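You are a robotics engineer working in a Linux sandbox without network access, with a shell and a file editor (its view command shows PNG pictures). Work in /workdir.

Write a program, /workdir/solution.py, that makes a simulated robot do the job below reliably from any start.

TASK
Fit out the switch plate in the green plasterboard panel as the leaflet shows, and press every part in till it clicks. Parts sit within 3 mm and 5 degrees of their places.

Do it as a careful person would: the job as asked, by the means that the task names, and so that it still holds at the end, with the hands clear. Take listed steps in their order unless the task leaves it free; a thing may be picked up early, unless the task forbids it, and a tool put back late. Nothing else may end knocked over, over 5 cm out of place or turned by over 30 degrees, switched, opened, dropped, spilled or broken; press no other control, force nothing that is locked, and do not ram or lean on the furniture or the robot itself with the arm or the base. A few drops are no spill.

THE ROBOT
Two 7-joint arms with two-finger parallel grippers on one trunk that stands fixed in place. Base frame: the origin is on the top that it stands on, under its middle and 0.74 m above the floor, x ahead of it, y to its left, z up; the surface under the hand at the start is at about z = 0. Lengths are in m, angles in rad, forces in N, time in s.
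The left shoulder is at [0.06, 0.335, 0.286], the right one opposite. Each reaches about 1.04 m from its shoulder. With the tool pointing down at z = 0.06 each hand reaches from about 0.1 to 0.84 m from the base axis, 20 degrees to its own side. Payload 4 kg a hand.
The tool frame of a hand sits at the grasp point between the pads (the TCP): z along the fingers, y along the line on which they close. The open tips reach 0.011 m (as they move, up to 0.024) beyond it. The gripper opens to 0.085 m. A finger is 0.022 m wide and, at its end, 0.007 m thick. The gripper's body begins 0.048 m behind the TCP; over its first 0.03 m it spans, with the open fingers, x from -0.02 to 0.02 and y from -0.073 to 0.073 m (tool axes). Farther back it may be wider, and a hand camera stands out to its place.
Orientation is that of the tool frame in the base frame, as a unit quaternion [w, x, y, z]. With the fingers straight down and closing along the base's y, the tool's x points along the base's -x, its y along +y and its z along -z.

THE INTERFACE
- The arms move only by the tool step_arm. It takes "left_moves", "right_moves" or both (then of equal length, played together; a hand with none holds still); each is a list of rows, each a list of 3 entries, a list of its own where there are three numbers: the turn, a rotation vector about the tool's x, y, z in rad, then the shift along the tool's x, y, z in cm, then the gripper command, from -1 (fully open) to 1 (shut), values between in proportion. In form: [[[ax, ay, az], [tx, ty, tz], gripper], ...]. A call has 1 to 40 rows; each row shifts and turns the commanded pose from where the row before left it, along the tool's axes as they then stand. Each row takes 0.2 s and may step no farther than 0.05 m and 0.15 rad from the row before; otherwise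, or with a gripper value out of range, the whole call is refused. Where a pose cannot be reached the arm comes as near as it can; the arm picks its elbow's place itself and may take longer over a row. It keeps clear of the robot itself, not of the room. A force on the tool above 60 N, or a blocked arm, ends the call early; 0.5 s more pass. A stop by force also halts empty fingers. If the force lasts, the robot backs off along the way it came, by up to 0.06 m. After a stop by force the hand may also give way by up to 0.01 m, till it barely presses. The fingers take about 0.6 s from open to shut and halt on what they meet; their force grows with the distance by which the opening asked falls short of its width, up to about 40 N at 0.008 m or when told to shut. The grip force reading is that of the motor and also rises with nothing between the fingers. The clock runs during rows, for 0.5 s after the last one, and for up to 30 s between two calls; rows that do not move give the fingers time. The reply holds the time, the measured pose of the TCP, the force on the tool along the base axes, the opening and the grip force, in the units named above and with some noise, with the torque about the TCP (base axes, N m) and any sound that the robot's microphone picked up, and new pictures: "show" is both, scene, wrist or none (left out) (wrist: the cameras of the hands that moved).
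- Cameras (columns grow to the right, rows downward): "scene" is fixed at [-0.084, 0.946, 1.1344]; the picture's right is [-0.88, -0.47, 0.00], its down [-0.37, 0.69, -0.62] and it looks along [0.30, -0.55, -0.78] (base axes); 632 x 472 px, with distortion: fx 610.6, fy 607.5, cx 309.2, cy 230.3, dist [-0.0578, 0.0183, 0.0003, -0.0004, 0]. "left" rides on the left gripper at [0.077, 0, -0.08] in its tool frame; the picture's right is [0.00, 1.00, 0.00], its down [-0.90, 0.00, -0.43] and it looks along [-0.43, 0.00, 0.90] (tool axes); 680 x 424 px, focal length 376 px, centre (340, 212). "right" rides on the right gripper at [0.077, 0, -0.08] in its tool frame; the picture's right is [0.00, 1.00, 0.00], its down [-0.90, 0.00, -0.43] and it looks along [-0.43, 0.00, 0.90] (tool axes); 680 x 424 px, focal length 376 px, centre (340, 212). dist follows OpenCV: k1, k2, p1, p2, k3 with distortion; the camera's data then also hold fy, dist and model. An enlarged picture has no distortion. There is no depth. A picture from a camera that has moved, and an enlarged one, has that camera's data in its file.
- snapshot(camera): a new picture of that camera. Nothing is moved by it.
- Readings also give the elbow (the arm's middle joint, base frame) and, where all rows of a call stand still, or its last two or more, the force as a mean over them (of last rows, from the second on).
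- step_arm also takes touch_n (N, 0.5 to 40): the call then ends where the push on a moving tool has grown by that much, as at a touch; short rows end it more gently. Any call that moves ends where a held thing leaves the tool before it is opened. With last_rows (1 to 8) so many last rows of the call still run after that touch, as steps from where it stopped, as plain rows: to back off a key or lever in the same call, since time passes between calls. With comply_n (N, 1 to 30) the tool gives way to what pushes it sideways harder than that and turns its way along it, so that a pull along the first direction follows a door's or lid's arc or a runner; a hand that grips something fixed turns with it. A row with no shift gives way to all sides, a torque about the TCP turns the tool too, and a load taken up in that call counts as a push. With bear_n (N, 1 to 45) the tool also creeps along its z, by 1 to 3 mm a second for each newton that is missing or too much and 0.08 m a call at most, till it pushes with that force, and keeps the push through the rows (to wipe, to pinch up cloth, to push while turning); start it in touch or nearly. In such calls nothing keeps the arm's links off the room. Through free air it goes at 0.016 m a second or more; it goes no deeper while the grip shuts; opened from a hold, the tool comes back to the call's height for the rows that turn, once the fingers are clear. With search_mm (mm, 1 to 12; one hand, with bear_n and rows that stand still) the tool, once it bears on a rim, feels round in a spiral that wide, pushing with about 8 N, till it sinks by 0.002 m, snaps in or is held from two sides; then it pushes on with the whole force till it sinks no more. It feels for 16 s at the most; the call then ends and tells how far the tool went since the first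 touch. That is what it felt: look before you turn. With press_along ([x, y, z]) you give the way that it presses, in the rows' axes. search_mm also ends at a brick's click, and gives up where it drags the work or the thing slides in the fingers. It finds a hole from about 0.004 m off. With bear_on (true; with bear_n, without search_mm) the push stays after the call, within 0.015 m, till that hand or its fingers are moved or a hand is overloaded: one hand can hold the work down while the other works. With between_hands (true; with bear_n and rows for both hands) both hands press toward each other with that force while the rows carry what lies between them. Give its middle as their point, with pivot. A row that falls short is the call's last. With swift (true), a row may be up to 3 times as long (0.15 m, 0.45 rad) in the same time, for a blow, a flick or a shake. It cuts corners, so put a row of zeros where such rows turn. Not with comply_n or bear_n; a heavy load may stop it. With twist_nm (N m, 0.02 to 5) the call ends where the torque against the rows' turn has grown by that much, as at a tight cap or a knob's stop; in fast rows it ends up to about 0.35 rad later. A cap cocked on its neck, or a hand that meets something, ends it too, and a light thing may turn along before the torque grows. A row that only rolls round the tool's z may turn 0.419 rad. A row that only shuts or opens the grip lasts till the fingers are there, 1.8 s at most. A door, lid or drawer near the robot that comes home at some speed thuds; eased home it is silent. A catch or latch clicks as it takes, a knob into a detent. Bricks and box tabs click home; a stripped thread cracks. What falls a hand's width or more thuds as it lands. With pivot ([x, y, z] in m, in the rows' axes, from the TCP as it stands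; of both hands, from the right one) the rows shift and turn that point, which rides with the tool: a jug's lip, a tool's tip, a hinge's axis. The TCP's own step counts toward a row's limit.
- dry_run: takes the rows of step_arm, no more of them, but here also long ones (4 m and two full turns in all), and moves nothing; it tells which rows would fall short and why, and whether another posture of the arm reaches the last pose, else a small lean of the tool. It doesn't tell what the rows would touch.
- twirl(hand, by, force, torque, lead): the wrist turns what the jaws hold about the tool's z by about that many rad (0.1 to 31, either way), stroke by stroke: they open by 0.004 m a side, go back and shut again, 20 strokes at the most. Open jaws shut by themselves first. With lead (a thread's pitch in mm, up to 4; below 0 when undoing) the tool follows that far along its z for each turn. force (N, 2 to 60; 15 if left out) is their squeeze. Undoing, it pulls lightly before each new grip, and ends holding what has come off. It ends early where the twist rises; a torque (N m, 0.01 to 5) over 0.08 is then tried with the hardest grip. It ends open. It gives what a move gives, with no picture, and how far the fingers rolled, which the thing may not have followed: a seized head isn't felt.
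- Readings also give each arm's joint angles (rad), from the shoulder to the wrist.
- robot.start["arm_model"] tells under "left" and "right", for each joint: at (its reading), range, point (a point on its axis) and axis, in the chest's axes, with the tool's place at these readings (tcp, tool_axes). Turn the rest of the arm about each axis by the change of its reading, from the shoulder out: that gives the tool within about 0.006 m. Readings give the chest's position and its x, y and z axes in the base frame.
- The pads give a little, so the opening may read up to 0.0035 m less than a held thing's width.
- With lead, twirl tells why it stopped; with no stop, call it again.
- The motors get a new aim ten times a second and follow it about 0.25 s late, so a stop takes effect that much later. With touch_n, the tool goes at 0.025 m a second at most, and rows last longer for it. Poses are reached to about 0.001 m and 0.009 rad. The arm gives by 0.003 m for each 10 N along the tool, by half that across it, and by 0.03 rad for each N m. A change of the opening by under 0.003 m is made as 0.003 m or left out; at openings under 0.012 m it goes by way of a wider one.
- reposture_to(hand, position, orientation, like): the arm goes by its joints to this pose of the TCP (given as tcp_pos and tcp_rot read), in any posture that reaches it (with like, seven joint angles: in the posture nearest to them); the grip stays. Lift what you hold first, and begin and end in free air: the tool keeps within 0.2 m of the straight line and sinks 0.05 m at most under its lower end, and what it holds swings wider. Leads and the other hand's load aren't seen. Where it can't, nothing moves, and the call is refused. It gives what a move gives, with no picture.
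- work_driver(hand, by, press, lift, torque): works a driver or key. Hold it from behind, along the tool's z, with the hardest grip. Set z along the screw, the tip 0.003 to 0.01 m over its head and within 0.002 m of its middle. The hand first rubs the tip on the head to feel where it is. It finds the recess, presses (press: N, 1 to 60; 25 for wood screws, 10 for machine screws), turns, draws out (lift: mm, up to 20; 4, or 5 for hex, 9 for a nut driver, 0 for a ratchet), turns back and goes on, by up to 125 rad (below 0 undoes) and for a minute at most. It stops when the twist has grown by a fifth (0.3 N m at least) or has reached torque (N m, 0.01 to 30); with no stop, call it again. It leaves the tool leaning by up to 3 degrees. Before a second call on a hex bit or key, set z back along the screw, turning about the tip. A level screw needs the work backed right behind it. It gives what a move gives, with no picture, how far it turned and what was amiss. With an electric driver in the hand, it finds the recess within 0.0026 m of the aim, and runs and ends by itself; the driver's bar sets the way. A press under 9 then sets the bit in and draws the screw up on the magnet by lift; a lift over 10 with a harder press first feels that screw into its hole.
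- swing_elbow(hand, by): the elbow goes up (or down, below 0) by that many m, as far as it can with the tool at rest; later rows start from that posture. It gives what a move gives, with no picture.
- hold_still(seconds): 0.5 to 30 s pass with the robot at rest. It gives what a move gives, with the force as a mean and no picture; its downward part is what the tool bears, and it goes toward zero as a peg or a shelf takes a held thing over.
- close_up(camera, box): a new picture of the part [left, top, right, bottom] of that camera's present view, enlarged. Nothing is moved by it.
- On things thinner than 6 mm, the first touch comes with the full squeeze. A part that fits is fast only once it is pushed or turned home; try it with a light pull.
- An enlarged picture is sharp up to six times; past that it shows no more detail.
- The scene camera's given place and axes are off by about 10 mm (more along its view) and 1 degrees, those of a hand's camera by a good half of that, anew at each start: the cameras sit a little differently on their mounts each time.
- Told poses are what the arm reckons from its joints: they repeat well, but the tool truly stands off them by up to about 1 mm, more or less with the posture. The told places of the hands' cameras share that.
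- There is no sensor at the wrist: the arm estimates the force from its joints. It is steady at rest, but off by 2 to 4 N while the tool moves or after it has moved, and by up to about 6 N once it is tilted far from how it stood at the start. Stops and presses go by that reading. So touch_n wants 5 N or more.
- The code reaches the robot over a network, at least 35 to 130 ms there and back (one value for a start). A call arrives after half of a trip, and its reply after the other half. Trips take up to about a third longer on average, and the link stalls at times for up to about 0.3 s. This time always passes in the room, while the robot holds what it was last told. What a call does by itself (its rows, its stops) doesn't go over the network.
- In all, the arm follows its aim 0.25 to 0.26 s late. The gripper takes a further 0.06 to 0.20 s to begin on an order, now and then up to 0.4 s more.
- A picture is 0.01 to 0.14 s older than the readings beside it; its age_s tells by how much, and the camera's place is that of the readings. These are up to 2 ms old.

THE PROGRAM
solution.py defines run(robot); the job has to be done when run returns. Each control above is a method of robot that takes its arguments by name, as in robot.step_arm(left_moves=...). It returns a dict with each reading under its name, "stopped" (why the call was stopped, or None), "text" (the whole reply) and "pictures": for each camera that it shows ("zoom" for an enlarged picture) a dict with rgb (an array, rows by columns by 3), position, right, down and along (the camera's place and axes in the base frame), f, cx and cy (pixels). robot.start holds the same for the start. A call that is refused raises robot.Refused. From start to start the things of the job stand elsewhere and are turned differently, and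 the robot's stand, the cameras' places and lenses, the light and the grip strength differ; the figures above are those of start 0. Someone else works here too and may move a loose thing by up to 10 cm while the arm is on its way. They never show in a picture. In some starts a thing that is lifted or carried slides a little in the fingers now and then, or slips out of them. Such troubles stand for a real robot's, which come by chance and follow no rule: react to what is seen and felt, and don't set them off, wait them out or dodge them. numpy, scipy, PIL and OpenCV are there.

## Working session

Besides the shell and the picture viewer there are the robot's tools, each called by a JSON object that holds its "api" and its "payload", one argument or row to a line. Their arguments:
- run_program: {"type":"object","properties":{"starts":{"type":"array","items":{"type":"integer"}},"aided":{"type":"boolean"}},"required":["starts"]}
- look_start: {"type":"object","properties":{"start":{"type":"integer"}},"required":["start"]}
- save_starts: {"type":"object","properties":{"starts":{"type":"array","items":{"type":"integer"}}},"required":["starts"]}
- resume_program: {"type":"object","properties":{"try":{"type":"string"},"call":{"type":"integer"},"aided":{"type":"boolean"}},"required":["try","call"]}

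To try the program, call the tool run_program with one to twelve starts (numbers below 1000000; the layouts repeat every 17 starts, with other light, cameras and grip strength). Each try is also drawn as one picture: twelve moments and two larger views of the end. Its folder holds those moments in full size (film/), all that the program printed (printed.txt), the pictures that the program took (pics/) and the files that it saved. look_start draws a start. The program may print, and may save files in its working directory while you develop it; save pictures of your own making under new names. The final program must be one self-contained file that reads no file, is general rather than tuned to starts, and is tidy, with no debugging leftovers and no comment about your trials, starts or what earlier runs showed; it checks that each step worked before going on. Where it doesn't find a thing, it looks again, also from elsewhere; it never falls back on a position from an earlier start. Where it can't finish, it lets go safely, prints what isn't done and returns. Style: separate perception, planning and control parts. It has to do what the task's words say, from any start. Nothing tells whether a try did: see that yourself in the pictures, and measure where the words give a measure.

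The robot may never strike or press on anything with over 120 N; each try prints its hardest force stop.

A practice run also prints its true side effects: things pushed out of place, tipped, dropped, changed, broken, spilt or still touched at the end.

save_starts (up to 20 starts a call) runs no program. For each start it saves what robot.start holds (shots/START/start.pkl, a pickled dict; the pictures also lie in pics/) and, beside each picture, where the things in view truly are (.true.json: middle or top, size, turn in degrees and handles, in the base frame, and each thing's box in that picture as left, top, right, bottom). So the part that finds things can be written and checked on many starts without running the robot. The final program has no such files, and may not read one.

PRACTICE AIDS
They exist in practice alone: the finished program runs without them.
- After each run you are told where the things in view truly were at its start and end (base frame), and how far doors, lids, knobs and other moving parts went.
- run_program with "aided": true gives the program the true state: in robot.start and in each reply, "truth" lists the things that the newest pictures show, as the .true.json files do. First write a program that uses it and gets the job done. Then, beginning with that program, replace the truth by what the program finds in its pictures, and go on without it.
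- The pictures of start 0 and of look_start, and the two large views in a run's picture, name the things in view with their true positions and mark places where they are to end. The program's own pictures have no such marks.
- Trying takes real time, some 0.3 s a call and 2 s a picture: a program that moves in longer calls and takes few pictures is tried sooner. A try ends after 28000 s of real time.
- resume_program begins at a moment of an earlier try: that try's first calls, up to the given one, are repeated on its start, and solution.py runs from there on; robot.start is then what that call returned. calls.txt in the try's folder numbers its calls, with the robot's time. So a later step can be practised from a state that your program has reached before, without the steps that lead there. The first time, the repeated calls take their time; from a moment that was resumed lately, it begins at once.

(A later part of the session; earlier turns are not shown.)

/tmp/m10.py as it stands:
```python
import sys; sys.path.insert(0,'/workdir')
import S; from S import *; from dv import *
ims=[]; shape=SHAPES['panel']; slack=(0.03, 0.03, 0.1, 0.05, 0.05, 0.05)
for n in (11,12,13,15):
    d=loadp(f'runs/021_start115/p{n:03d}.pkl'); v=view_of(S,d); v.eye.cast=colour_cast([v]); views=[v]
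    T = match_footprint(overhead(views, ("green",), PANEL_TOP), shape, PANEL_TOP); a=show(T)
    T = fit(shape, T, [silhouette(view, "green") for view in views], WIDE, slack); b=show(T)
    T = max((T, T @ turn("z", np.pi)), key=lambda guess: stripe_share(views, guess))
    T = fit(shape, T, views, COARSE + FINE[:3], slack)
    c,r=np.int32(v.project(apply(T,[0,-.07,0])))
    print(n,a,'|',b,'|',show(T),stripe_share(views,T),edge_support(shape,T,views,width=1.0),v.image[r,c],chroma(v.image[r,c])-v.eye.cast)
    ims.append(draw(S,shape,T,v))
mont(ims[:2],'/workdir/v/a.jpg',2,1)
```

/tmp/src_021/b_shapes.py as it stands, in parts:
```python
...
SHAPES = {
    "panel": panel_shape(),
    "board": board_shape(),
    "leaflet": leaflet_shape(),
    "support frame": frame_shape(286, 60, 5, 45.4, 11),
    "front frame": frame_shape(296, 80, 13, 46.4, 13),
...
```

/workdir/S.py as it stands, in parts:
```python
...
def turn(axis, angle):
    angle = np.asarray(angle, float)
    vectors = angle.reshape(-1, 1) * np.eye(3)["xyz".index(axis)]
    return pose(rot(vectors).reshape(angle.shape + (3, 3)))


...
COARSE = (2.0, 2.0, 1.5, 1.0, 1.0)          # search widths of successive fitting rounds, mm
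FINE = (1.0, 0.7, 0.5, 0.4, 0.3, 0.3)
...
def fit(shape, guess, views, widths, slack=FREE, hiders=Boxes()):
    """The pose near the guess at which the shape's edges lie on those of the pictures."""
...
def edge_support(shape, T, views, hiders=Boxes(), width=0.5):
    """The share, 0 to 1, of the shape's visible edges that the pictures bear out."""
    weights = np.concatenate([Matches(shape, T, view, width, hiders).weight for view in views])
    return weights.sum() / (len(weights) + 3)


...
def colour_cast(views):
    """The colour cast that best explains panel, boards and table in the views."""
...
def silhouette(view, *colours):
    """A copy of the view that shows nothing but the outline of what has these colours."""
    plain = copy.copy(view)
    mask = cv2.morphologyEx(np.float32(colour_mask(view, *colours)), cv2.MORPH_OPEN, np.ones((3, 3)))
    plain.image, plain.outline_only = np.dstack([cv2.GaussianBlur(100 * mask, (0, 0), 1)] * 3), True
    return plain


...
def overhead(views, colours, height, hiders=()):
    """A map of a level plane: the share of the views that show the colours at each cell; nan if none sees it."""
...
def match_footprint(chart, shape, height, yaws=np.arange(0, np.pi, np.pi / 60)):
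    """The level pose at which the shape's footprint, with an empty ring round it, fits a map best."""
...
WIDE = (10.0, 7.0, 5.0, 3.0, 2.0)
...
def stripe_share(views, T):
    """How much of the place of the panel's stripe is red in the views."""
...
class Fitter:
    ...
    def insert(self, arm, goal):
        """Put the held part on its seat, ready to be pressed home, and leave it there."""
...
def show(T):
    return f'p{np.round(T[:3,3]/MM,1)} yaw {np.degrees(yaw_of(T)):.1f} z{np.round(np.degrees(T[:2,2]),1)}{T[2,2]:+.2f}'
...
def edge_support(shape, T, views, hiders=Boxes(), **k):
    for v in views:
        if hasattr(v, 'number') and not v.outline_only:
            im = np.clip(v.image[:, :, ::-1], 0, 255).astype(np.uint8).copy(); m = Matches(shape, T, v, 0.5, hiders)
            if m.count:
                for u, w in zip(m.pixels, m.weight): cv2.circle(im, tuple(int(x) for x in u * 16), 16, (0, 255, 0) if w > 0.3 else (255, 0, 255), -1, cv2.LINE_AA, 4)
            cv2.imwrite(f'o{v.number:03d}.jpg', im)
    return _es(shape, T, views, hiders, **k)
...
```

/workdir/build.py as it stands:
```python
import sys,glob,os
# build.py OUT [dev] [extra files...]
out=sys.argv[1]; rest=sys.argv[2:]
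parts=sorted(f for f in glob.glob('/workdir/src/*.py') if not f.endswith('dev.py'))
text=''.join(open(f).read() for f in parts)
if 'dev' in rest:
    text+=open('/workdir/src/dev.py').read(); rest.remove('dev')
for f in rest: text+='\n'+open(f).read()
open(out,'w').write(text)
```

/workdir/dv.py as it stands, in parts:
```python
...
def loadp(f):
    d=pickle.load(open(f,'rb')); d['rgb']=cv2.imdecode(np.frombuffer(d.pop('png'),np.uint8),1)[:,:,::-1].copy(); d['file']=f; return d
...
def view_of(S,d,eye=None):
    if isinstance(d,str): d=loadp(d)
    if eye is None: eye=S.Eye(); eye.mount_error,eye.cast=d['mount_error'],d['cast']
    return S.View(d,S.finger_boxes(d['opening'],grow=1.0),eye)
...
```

```bash
cd /workdir; export OMP_NUM_THREADS=1 OPENBLAS_NUM_THREADS=1; grep -h "^calibrated" runs/02[01]_start*/log.txt | cut -c1-150; head -30 runs/021_start115/log.txt; python3 build.py S.py dev; python3 /tmp/m10.py
```

```text
calibrated right [0.0009, 0.0069, 0.004, -0.0019, -0.005, 0.0068] [0.8, 1.0, 0.7, 0.5, 0.7, 1.5] p[341.2 -70.3  60. ] yaw -9.9 z[0. 0.]+1.00
calibrated left [-0.006, 0.005, -0.007, 0.0048, 0.0026, -0.0173] [1.8, 1.3, 1.0, 1.0, 1.5, 1.5] p[339.7 -70.   60. ] yaw -9.2 z[0. 0.]+1.00
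calibrated right [-0.0022, -0.0083, 0.0059, 0.0002, 0.0004, -0.0034] [0.8, 0.8, 1.0, 1.2, 1.1] p[246.2 -20.2  60. ] yaw -3.9 z[0. 0.]+1.00
calibrated left [0.0063, 0.0012, -0.0065, 0.0028, 0.0, -0.0009] [0.6, 0.6, 0.8, 0.4, 1.0] p[245.  -20.9  60. ] yaw -3.3 z[0. 0.]+1.00
calibrated right [0.009, 0.0021, -0.0003, 0.0036, 0.0025, -0.0013] [0.8, 0.9, 0.8, 1.1, 0.9, 0.8] p[298.7   3.   60. ] yaw 164.7 z[0. 0.]+1.00
calibrated left [-0.0014, -0.0051, 0.0097, 0.0025, 0.0031, -0.0053] [0.9, 0.8, 0.8, 1.1, 0.9, 0.9] p[298.9   2.4  60. ] yaw 164.9 z[0. 0.]+1.00
calibrated right [0.0138, 0.0044, -0.005, -0.0061, 0.0058, 0.0087] [0.2, 0.5, 0.4, 0.5, 0.5, 0.4] p[295.5  18.2  60. ] yaw 13.4 z[0. 0.]+1.00
calibrated left [-0.014, -0.0045, 0.0042, 0.0002, 0.0057, -0.0087] [1.2, 1.0, 1.3, 0.7, 1.3, 1.3] p[294.7  18.8  60. ] yaw 13.5 z[0. 0.]+1.00
calibrated right [-0.0008, -0.0142, -0.0015, 0.0033, -0.0009, -0.0145] [1.3, 0.7, 1.1, 0.4, 0.6, 1.8] p[328.   90.5  60. ] yaw -175.3 z[0. 0.]+1.00
calibrated left [-0.0058, 0.0063, 0.0032, 0.003, -0.0029, 0.0081] [0.4, 0.4, 0.4, 0.5, 0.4, 0.5] p[327.6  89.1  60. ] yaw -175.4 z[0. 0.]+1.00
calibrated right [0.0021, 0.0019, -0.0047, -0.0024, 0.003, -0.0017] [0.5, 0.2, 0.4, 0.6, 0.6, 0.4] p[385.3 -54.3  60. ] yaw -92.8 z[0. 0.]+1.00
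calibrated left [0.0162, 0.0113, 0.0097, 0.0017, -0.0012, -0.0077] [1.0, 0.4, 0.8, 0.5, 0.5, 0.3] p[385.9 -54.   60. ] yaw -92.6 z[0. 0.]+1.00
calibrated right [0.0007, -0.0037, 0.0004, 0.0045, -0.0001, 0.0023] [0.5, 1.0, 0.8, 0.9, 2.0] p[336.2 132.2  60. ] yaw -161.5 z[0. 0.]+1.00
calibrated left [-0.0031, 0.0, 0.0035, 0.0004, -0.0035, -0.0] [0.8, 0.9, 0.9, 0.4, 0.4, 1.1] p[335.6 131.8  60. ] yaw -161.3 z[0. 0.]+1.00
calibrated right [-0.0019, -0.0083, -0.0029, -0.0014, -0.002, 0.0133] [0.7, 0.7, 0.7, 0.5, 0.6, 0.6] p[425.8 -51.8  60. ] yaw 77.2 z[0. 0.]+1.00
calibrated left [0.0107, 0.001, -0.0129, 0.0002, 0.0006, -0.0] [0.7, 0.4, 0.7, 0.6, 0.6] p[425.1 -52.   60. ] yaw 76.6 z[0. 0.]+1.00
calibrated right [0.0027, 0.0, -0.0081, 0.001, -0.0032, -0.0054] [0.6, 0.7, 0.6, 0.2, 0.8, 2.2] p[329.3 101.4  60. ] yaw 12.1 z[0. 0.]+1.00
calibrated left [-0.0104, 0.0049, -0.0046, -0.0025, 0.004, 0.0086] [0.7, 0.8, 0.4, 0.6, 0.4, 0.7] p[329.6 100.5  60. ] yaw 12.5 z[0. 0.]+1.00
calibrated right [0.0028, -0.0009, -0.0021, 0.0023, -0.0001, 0.0018] [0.4, 0.5, 0.3, 0.4, 0.4, 0.6] p[262.4  64.1  60. ] yaw -21.1 z[0. 0.]+1.00
calibrated left [-0.0083, 0.0035, -0.0067, -0.0005, -0.0002, 0.0088] [0.6, 0.9, 0.3, 0.3, 0.6] p[262.7  64.6  60. ] yaw -21.3 z[0. 0.]+1.00
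calibrated right [-0.0081, -0.0011, -0.0042, 0.0027, -0.0044, -0.0002] [0.4, 0.7, 0.6, 0.4, 0.8, 1.2] p[308.9  34.3  60. ] yaw 7.3 z[0. 0.]+1.00
calibrated left [-0.0018, 0.0039, 0.0003, 0.0034, 0.0019, -0.0052] [0.5, 0.6, 0.7, 0.7, 0.9, 1.3] p[308.9  34.8  60. ] yaw 7.3 z[0. 0.]+1.00
calibrated right [0.0002, -0.0015, 0.0006, 0.0036, 0.0056, 0.0038] [1.3, 0.9, 0.4, 0.8, 1.3] p[397.  80.  60.] yaw 7.9 z[0. 0.]+1.00
calibrated left [-0.0028, 0.0042, -0.0024, 0.0043, 0.0019, -0.0113] [0.8, 1.3, 1.1, 0.4, 1.2, 0.9] p[397.   80.6  60. ] yaw 7.5 z[0. 0.]+1.00
calibrated right [-0.0022, -0.0077, 0.0034, 0.0001, 0.0005, -0.0033] [1.0, 0.7, 0.9, 1.0, 1.2] p[246.3 -20.1  60. ] yaw -3.7 z[0. 0.]+1.00
calibrated left [0.0062, 0.0013, -0.0053, 0.0027, 0.0002, -0.0008] [0.4, 0.8, 0.7, 0.6, 1.0] p[245.  -20.9  60. ] yaw -3.4 z[0. 0.]+1.00
calibrated right [-0.0, -0.0018, 0.0015, 0.0037, 0.0057, 0.0039] [1.3, 0.9, 0.3, 0.8, 1.0] p[396.9  80.   60. ] yaw 7.9 z[0. 0.]+1.00
calibrated left [-0.0027, 0.0039, -0.0011, 0.0045, 0.0019, -0.0114] [0.8, 1.4, 1.7, 0.6, 1.3, 0.9] p[397.1  80.6  60. ] yaw 7.4 z[0. 0.]+1.00
calibrated right [-0.0002, 0.0007, 0.0006, 0.0006, 0.001, 0.0077] [0.6, 0.8, 0.6, 0.5, 0.5, 0.9] p[281.5   5.4  60. ] yaw 88.1 z[0. 0.]+1.00
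calibrated left [0.0025, 0.0013, 0.0019, 0.0023, -0.0082, 0.0009] [0.5, 0.6, 1.2, 0.7, 0.8] p[281.5   5.2  60. ] yaw 87.9 z[0. 0.]+1.00
calibrated right [-0.0044, 0.0074, 0.0074, -0.0025, 0.0033, 0.0] [0.5, 0.4, 0.4, 0.5, 0.4, 0.4] p[293.4   0.3  60. ] yaw -7.2 z[0. 0.]+1.00
calibrated left [0.0049, 0.0022, -0.0175, -0.0009, -0.0013, -0.0072] [0.8, 0.6, 1.4, 0.3, 0.5, 0.7] p[2.935e+02 2.000e-01 6.000e+01] yaw -7.7 z[0. 0.]
calibrated right [-0.0124, 0.0023, -0.0074, 0.0038, -0.0051, 0.0004] [1.0, 0.7, 1.0, 1.0, 0.9, 1.2] p[292.9  56.9  60. ] yaw -153.5 z[0. 0.]+1.00
calibrated left [-0.0043, 0.0059, 0.0094, 0.0005, -0.0023, 0.0079] [0.8, 0.3, 1.2, 0.5, 2.6, 0.9] p[293.2  57.4  60. ] yaw -153.6 z[0. 0.]+1.00
calibrated right [-0.004, -0.0028, 0.0019, -0.0003, -0.0017, 0.0063] [0.8, 0.6, 1.2, 0.8, 1.2] p[345.7 105.5  60. ] yaw -0.4 z[0. 0.]+1.00
calibrated right [0.0058, -0.0023, 0.0038, -0.0058, 0.0005, -0.0066] [0.7, 0.9, 0.4, 0.7, 0.8, 4.7] p[345.3  50.   60. ] yaw -152.5 z[0. 0.]+1.00
calibrated left [-0.004, 0.0001, -0.0013, 0.0001, -0.0073, 0.0] [0.5, 0.5, 0.5, 0.6, 0.3, 0.7] p[345.2  50.1  60. ] yaw -152.8 z[0. 0.]+1.00
calibrated right [-0.0004, -0.0051, -0.002, -0.0013, -0.0015, 0.0059] [0.8, 0.3, 0.8, 0.5, 0.3, 1.0] p[296.1  18.9  60. ] yaw 13.6 z[0. 0.]+1.00
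calibrated left [-0.0076, 0.0084, -0.0025, -0.0043, 0.0034, -0.0042] [0.4, 0.4, 1.2, 0.5, 0.4, 0.5] p[295.7  18.   60. ] yaw 13.6 z[0. 0.]+1.00
calibrated right [-0.002, 0.0037, 0.0035, -0.0031, -0.0012, 0.0042] [0.6, 0.5, 0.4, 0.5, 0.6, 0.5] p[384.6 -54.3  60. ] yaw -92.6 z[0. 0.]+1.00
calibrated left [-0.0007, -0.0085, 0.005, -0.0004, 0.0001, -0.0065] [0.4, 0.5, 0.9, 0.5, 0.5, 0.5] p[384.5 -54.2  60. ] yaw -92.7 z[0. 0.]+1.00
calibrated right [-0.009, -0.0022, -0.0095, 0.0014, 0.0, 0.0051] [1.0, 1.1, 0.9, 1.2, 1.4, 1.6] p[309.1  35.   60. ] yaw 7.5 z[0. 0.]+1.00
calibrated left [-0.0034, -0.0066, -0.0043, -0.0049, 0.0008, -0.0141] [1.6, 0.9, 0.6, 0.6, 1.1, 1.1] p[309.3  34.5  60. ] yaw 7.9 z[0. 0.]+1.00
calibrated right [0.0039, -0.0102, 0.0038, 0.0008, 0.003, 0.0117] [0.7, 0.6, 1.5, 1.6, 0.6, 0.9] p[280.9   5.5  60. ] yaw 87.7 z[0. 0.]+1.00
calibrated left [-0.0049, -0.0068, 0.0015, 0.0019, -0.0012, 0.0028] [0.4, 0.6, 0.8, 0.8, 0.4] p[280.8   5.8  60. ] yaw 87.8 z[0. 0.]+1.00
calibrated right [0.0053, -0.0059, 0.0023, -0.0051, -0.0031, -0.0008] [0.6, 0.8, 0.4, 0.5, 0.3, 0.7] p[294.2   0.9  60. ] yaw -7.5 z[0. 0.]+1.00
calibrated left [-0.0071, 0.0103, 0.0051, 0.0027, 0.0019, 0.0011] [0.6, 0.5, 0.4, 0.4, 0.4, 0.4] p[294.3   0.8  60. ] yaw -7.3 z[0. 0.]+1.00
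==== STEP 0 support frame 0.0
calibrated right [-0.004, -0.0028, 0.0019, -0.0003, -0.0017, 0.0063] [0.8, 0.6, 1.2, 0.8, 1.2] p[345.7 105.5  60. ] yaw -0.4 z[0. 0.]+1.00
SETBACK the panel is not to be seen 71.0 p[461.8  31.6 314.2] yaw -60.0 z[ 12.5 -21.6]-0.90
SETBACK the panel is not to be seen 111.1 p[454.2  26.  314.7] yaw -45.0 z[ 17.6 -17.6]-0.90
SETBACK the panel is not to be seen 151.2 p[454.3  26.  314.5] yaw -45.1 z[ 17.7 -17.6]-0.90
SETBACK the panel is not to be seen 191.2 p[454.3  25.9 314.5] yaw -45.0 z[ 17.6 -17.7]-0.90
SETBACK the panel is not to be seen 231.4 p[454.3  25.9 314.5] yaw -45.0 z[ 17.7 -17.6]-0.90
SETBACK the panel is not to be seen 271.8 p[454.2  25.8 314.4] yaw -45.1 z[ 17.6 -17.6]-0.90
SETBACK the panel is not to be seen 311.1 p[454.3  25.8 314.2] yaw -45.1 z[ 17.6 -17.6]-0.90
SETBACK the panel is not to be seen 350.6 p[454.4  25.8 314.4] yaw -44.9 z[ 17.6 -17.6]-0.90
SETBACK the panel is not to be seen 390.2 p[454.3  25.7 314.4] yaw -45.1 z[ 17.6 -17.6]-0.90
SETBACK the panel is not to be seen 429.7 p[454.4  25.8 314.3] yaw -45.0 z[ 17.6 -17.7]-0.90
SETBACK the panel is not to be seen 469.4 p[454.3  25.8 314.6] yaw -45.0 z[ 17.7 -17.6]-0.90
SETBACK the panel is not to be seen 509.7 p[454.3  25.8 314.2] yaw -45.0 z[ 17.6 -17.6]-0.90
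cpu 64.7358 calls 444 pictures 115
11 p[354. 120.  60.] yaw 0.0 z[0. 0.]+1.00 | p[359.6 117.8  45.9] yaw -0.5 z[-1.3  0.9]+1.00 | p[360.2 116.8  44.3] yaw -0.4 z[-1.3  1. ]+1.00 0.0 0.45413288765731186 [182.34747 199.52156 174.19962] [-0.04907366 -0.17427877]
12 p[354. 108.  60.] yaw 0.0 z[0. 0.]+1.00 | p[360.8 126.7  48.7] yaw -0.3 z[0.3 0.1]+1.00 | p[364.6 124.4  46.5] yaw 1.3 z[ 2.6 -2.8]+1.00 0.0 0.40859008535423724 [184.52231 202.39575 177.58554] [-0.05150696 -0.16940598]
13 p[352. 118.  60.] yaw 0.0 z[0. 0.]+1.00 | p[349.  109.8  70.6] yaw -0.2 z[-0.4 -0. ]+1.00 | p[352.7 109.7  62.6] yaw -0.1 z[-0.1  0.2]+1.00 0.0 0.5274470887385833 [177.35852 189.4419  166.40451] [-0.02519747 -0.17321531]
15 p[254. 186.  60.] yaw 93.0 z[0. 0.]+1.00 | p[260.4 186.3  59.2] yaw 90.0 z[-0.   0.1]+1.00 | p[261.7 185.7  63.4] yaw 89.9 z[ 0.1 -0.2]+1.00 0.0 0.5027688652263173 [176.86769 195.6257  170.34134] [-0.05972858 -0.17689804]
```

View /workdir/v/a.jpg

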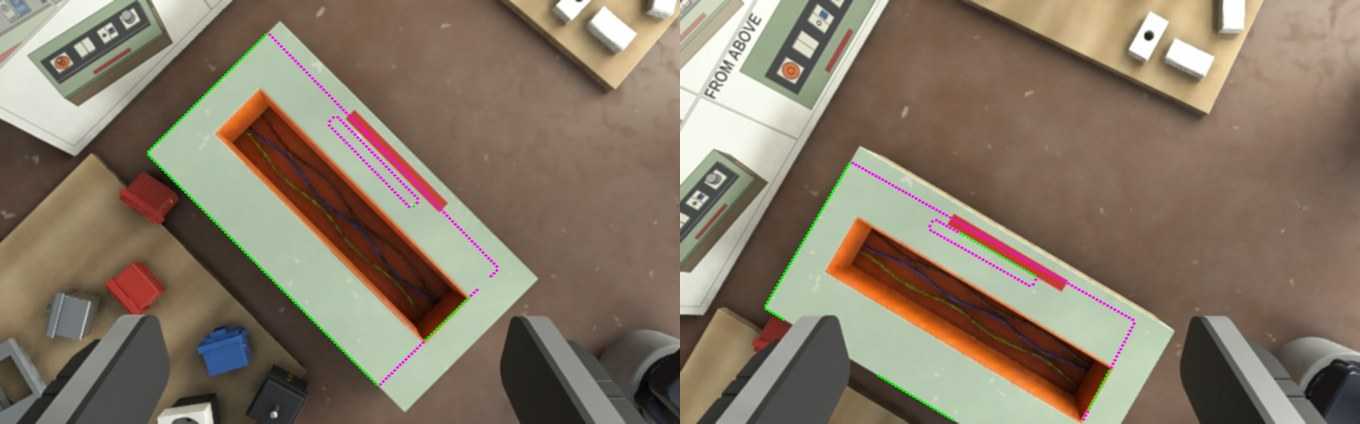

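```bash
cd /workdir; export OMP_NUM_THREADS=1 OPENBLAS_NUM_THREADS=1; grep -n -B2 -A12 '"panel"' src/b_shapes.py | head -70
cat > /tmp/m11.py <<'E'
import sys; sys.path.insert(0,'/workdir')
import S; from S import *; from dv import *
shape=SHAPES['panel']; slack=(0.03, 0.03, 0.1, 0.05, 0.05, 0.05)
for n in (11,12,13,14,15):
    d=loadp(f'runs/021_start115/p{n:03d}.pkl'); v=view_of(S,d); v.eye.cast=colour_cast([v]); views=[v]
    for h in (0.03,0.045,0.06,0.075,0.09,0.105):
        T = match_footprint(overhead(views, ("green",), h), shape, h); a=show(T)
        T = fit(shape, T, [silhouette(view, "green") for view in views], WIDE, slack); b=show(T)
        T = max((T, T @ turn("z", np.pi)), key=lambda guess: stripe_share(views, guess))
        T = fit(shape, T, views, COARSE + FINE[:3], slack)
        print(n,h,a,'|',show(T),round(stripe_share(views,T),2),round(edge_support(shape,T,views,width=1.0),2))
E
python3 /tmp/m11.py
```

```text
206-
207-SHAPES = {
208:    "panel": panel_shape(),
209-    "board": board_shape(),
210-    "leaflet": leaflet_shape(),
211-    "support frame": frame_shape(286, 60, 5, 45.4, 11),
212-    "front frame": frame_shape(296, 80, 13, 46.4, 13),
213-    "socket": socket_shape(),
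214-    "switch": module_shape(22).rim(rectangle(8, 18), 11, wall=0).finished(),
215-    "aerial module": module_shape(22).prism(circle(9.6), 11, 17.5, 0).finished(),
216-    "data module": module_shape(22).prism(rectangle(13.4, 16), 11, 16, 0.2).finished(),
217-    "dimmer": module_shape(44.6).prism(circle(6, corners=12), 11, 25, 0.5).finished(),
218-    "rocker": cover_shape(22, 8.5).solid(rectangle(20.2, 43), 8.5, 9.7).rim(rectangle(20.2, 43), 9.7).finished(),
219-    "round-hole cover": cover_shape(22).rim(circle(10.8), 9, wall=-1, tag=MARK).finished(),
220-    "square-hole cover": cover_shape(22).rim(rectangle(14.5, 17.2), 9, wall=-1, tag=MARK).finished(),
--
247-def plate_shape(steps):
248-    """The panel with the parts of these steps on it."""
249:    shape = Shape(3).add(SHAPES["panel"], np.zeros(3)).rim(rectangle(266.5, 56.5), 0, wall=-1)
250-    for kind, seat in steps:
251-        shape.add(SHAPES[kind], np.array(seat))
252-    return shape.finished()
253-
254-
255-# The gripper: how far the finger tips reach beyond the TCP at each opening.
256-OPENINGS = np.array([0, 8.8, 17.2, 25.2, 34.4, 42.4, 51.2, 59.2, 68.4, 76.4, 85.2]) * MM
257-TIP_REACH = np.array([23.8, 24.3, 24.2, 23.9, 23.2, 22.3, 20.8, 19.1, 16.8, 14.2, 10.8]) * MM
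258-FULL_OPENING = OPENINGS[-1]
259-FINGER_WIDTH = 22 * MM
260-_LOOK = unit(np.array([-0.43, 0.0, 0.9028]))
261-CAMERA_MOUNT = pose(np.c_[[0, 1, 0], [-_LOOK[2], 0, _LOOK[0]], _LOOK], [0.077, 0, -0.08])
11 0.03 p[368. 120.  30.] yaw 0.0 z[0. 0.]+1.00 | p[365.9 119.   34.9] yaw -0.2 z[-0.4  0.6]+1.00 0.0 0.51
11 0.045 p[368. 116.  45.] yaw 0.0 z[0. 0.]+1.00 | p[360.  116.9  44.3] yaw -0.5 z[-1.4  1.1]+1.00 0.0 0.45
11 0.06 p[354. 120.  60.] yaw 0.0 z[0. 0.]+1.00 | p[360.2 116.8  44.3] yaw -0.4 z[-1.3  1. ]+1.00 0.0 0.45
11 0.075 p[346. 106.  75.] yaw 0.0 z[0. 0.]+1.00 | p[344.2 107.3  81.8] yaw -0.1 z[0.1 0.3]+1.00 0.88 0.98
11 0.09 p[338. 104.  90.] yaw 0.0 z[0. 0.]+1.00 | p[344.2 107.3  81.8] yaw -0.1 z[0.1 0.3]+1.00 0.88 0.98
11 0.105 p[332. 102. 105.] yaw 0.0 z[0. 0.]+1.00 | p[344.2 107.3  81.8] yaw -0.1 z[0.1 0.3]+1.00 0.88 0.98
12 0.03 p[368. 242.  30.] yaw 0.0 z[0. 0.]+1.00 | p[368.3 241.   31. ] yaw -0.1 z[0.2 0.2]+1.00 0.0 0.48
12 0.045 p[370. 108.  45.] yaw 0.0 z[0. 0.]+1.00 | p[364.6 124.4  46.5] yaw 1.3 z[ 2.6 -2.8]+1.00 0.0 0.41
12 0.06 p[354. 108.  60.] yaw 0.0 z[0. 0.]+1.00 | p[364.6 124.4  46.5] yaw 1.3 z[ 2.6 -2.8]+1.00 0.0 0.41
12 0.075 p[346. 106.  75.] yaw 0.0 z[0. 0.]+1.00 | p[344.9 107.9  81.2] yaw -0.1 z[0.3 0.3]+1.00 0.88 0.9
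12 0.09 p[340. 106.  90.] yaw 0.0 z[0. 0.]+1.00 | p[344.9 107.9  81.2] yaw -0.1 z[0.3 0.3]+1.00 0.88 0.9
12 0.105 p[332. 104. 105.] yaw 0.0 z[0. 0.]+1.00 | p[344.9 107.9  81.2] yaw -0.1 z[0.3 0.3]+1.00 0.88 0.9
13 0.03 p[368. 114.  30.] yaw 0.0 z[0. 0.]+1.00 | p[366.2 113.   34.8] yaw -0.1 z[0.2 0.1]+1.00 0.0 0.51
13 0.045 p[360. 112.  45.] yaw 0.0 z[0. 0.]+1.00 | p[366.2 113.   34.9] yaw -0.1 z[0.2 0.1]+1.00 0.0 0.51
13 0.06 p[352. 118.  60.] yaw 0.0 z[0. 0.]+1.00 | p[352.7 109.7  62.6] yaw -0.1 z[-0.1  0.2]+1.00 0.0 0.53
13 0.075 p[346. 106.  75.] yaw 0.0 z[0. 0.]+1.00 | p[344.2 107.4  81.7] yaw -0.1 z[0.2 0.3]+1.00 0.88 0.98
13 0.09 p[338. 110.  90.] yaw 0.0 z[0. 0.]+1.00 | p[344.2 107.4  81.7] yaw -0.1 z[0.2 0.3]+1.00 0.88 0.98
13 0.105 p[332. 116. 105.] yaw 0.0 z[0. 0.]+1.00 | p[344.2 107.4  81.7] yaw -0.1 z[0.2 0.3]+1.00 0.88 0.98
14 0.03 p[416. 126.  30.] yaw 0.0 z[0. 0.]+1.00 | p[447.6 148.  -16.5] yaw -0.3 z[-0.3  0.4]+1.00 0.0 0.71
14 0.045 p[408. 118.  45.] yaw 0.0 z[0. 0.]+1.00 | p[447.3 147.8 -16. ] yaw -0.3 z[-0.2  0.4]+1.00 0.0 0.71
14 0.06 p[402. 112.  60.] yaw 0.0 z[0. 0.]+1.00 | p[445.5 146.3 -13.1] yaw -0.4 z[-0.3  0.6]+1.00 0.0 0.71
14 0.075 p[392. 104.  75.] yaw 0.0 z[0. 0.]+1.00 | p[443.4 144.6  -9.9] yaw -0.5 z[-0.4  0.7]+1.00 0.0 0.7
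14 0.09 p[386.  98.  90.] yaw 0.0 z[0. 0.]+1.00 | p[437.3 139.5   0. ] yaw -0.6 z[-0.5  0.9]+1.00 0.0 0.68
14 0.105 p[ 366. -414.  105.] yaw 15.0 z[0. 0.]+1.00 | p[ 366. -414.  105.] yaw 15.0 z[0. 0.]+1.00 0.0 0.0
15 0.03 p[256. 192.  30.] yaw 90.0 z[0. 0.]+1.00 | p[255.8 191.8  35. ] yaw 90.0 z[0.  0.1]+1.00 0.0 0.42
15 0.045 p[258. 190.  45.] yaw 90.0 z[0. 0.]+1.00 | p[257.6 191.2  44.4] yaw 90.0 z[-0.4  0.1]+1.00 0.0 0.44
15 0.06 p[254. 186.  60.] yaw 93.0 z[0. 0.]+1.00 | p[261.7 185.7  63.4] yaw 89.9 z[ 0.1 -0.2]+1.00 0.0 0.5
15 0.075 p[346. 108.  75.] yaw 0.0 z[0. 0.]+1.00 | p[345.2 108.3  80.5] yaw -0.1 z[0.1 0.2]+1.00 0.88 0.9
15 0.09 p[336. 102.  90.] yaw 0.0 z[0. 0.]+1.00 | p[345.2 108.3  80.5] yaw -0.1 z[0.1 0.2]+1.00 0.88 0.9
15 0.105 p[324.  94. 105.] yaw 0.0 z[0. 0.]+1.00 | p[345.2 108.3  80.5] yaw -0.1 z[0.1 0.2]+1.00 0.88 0.9
```

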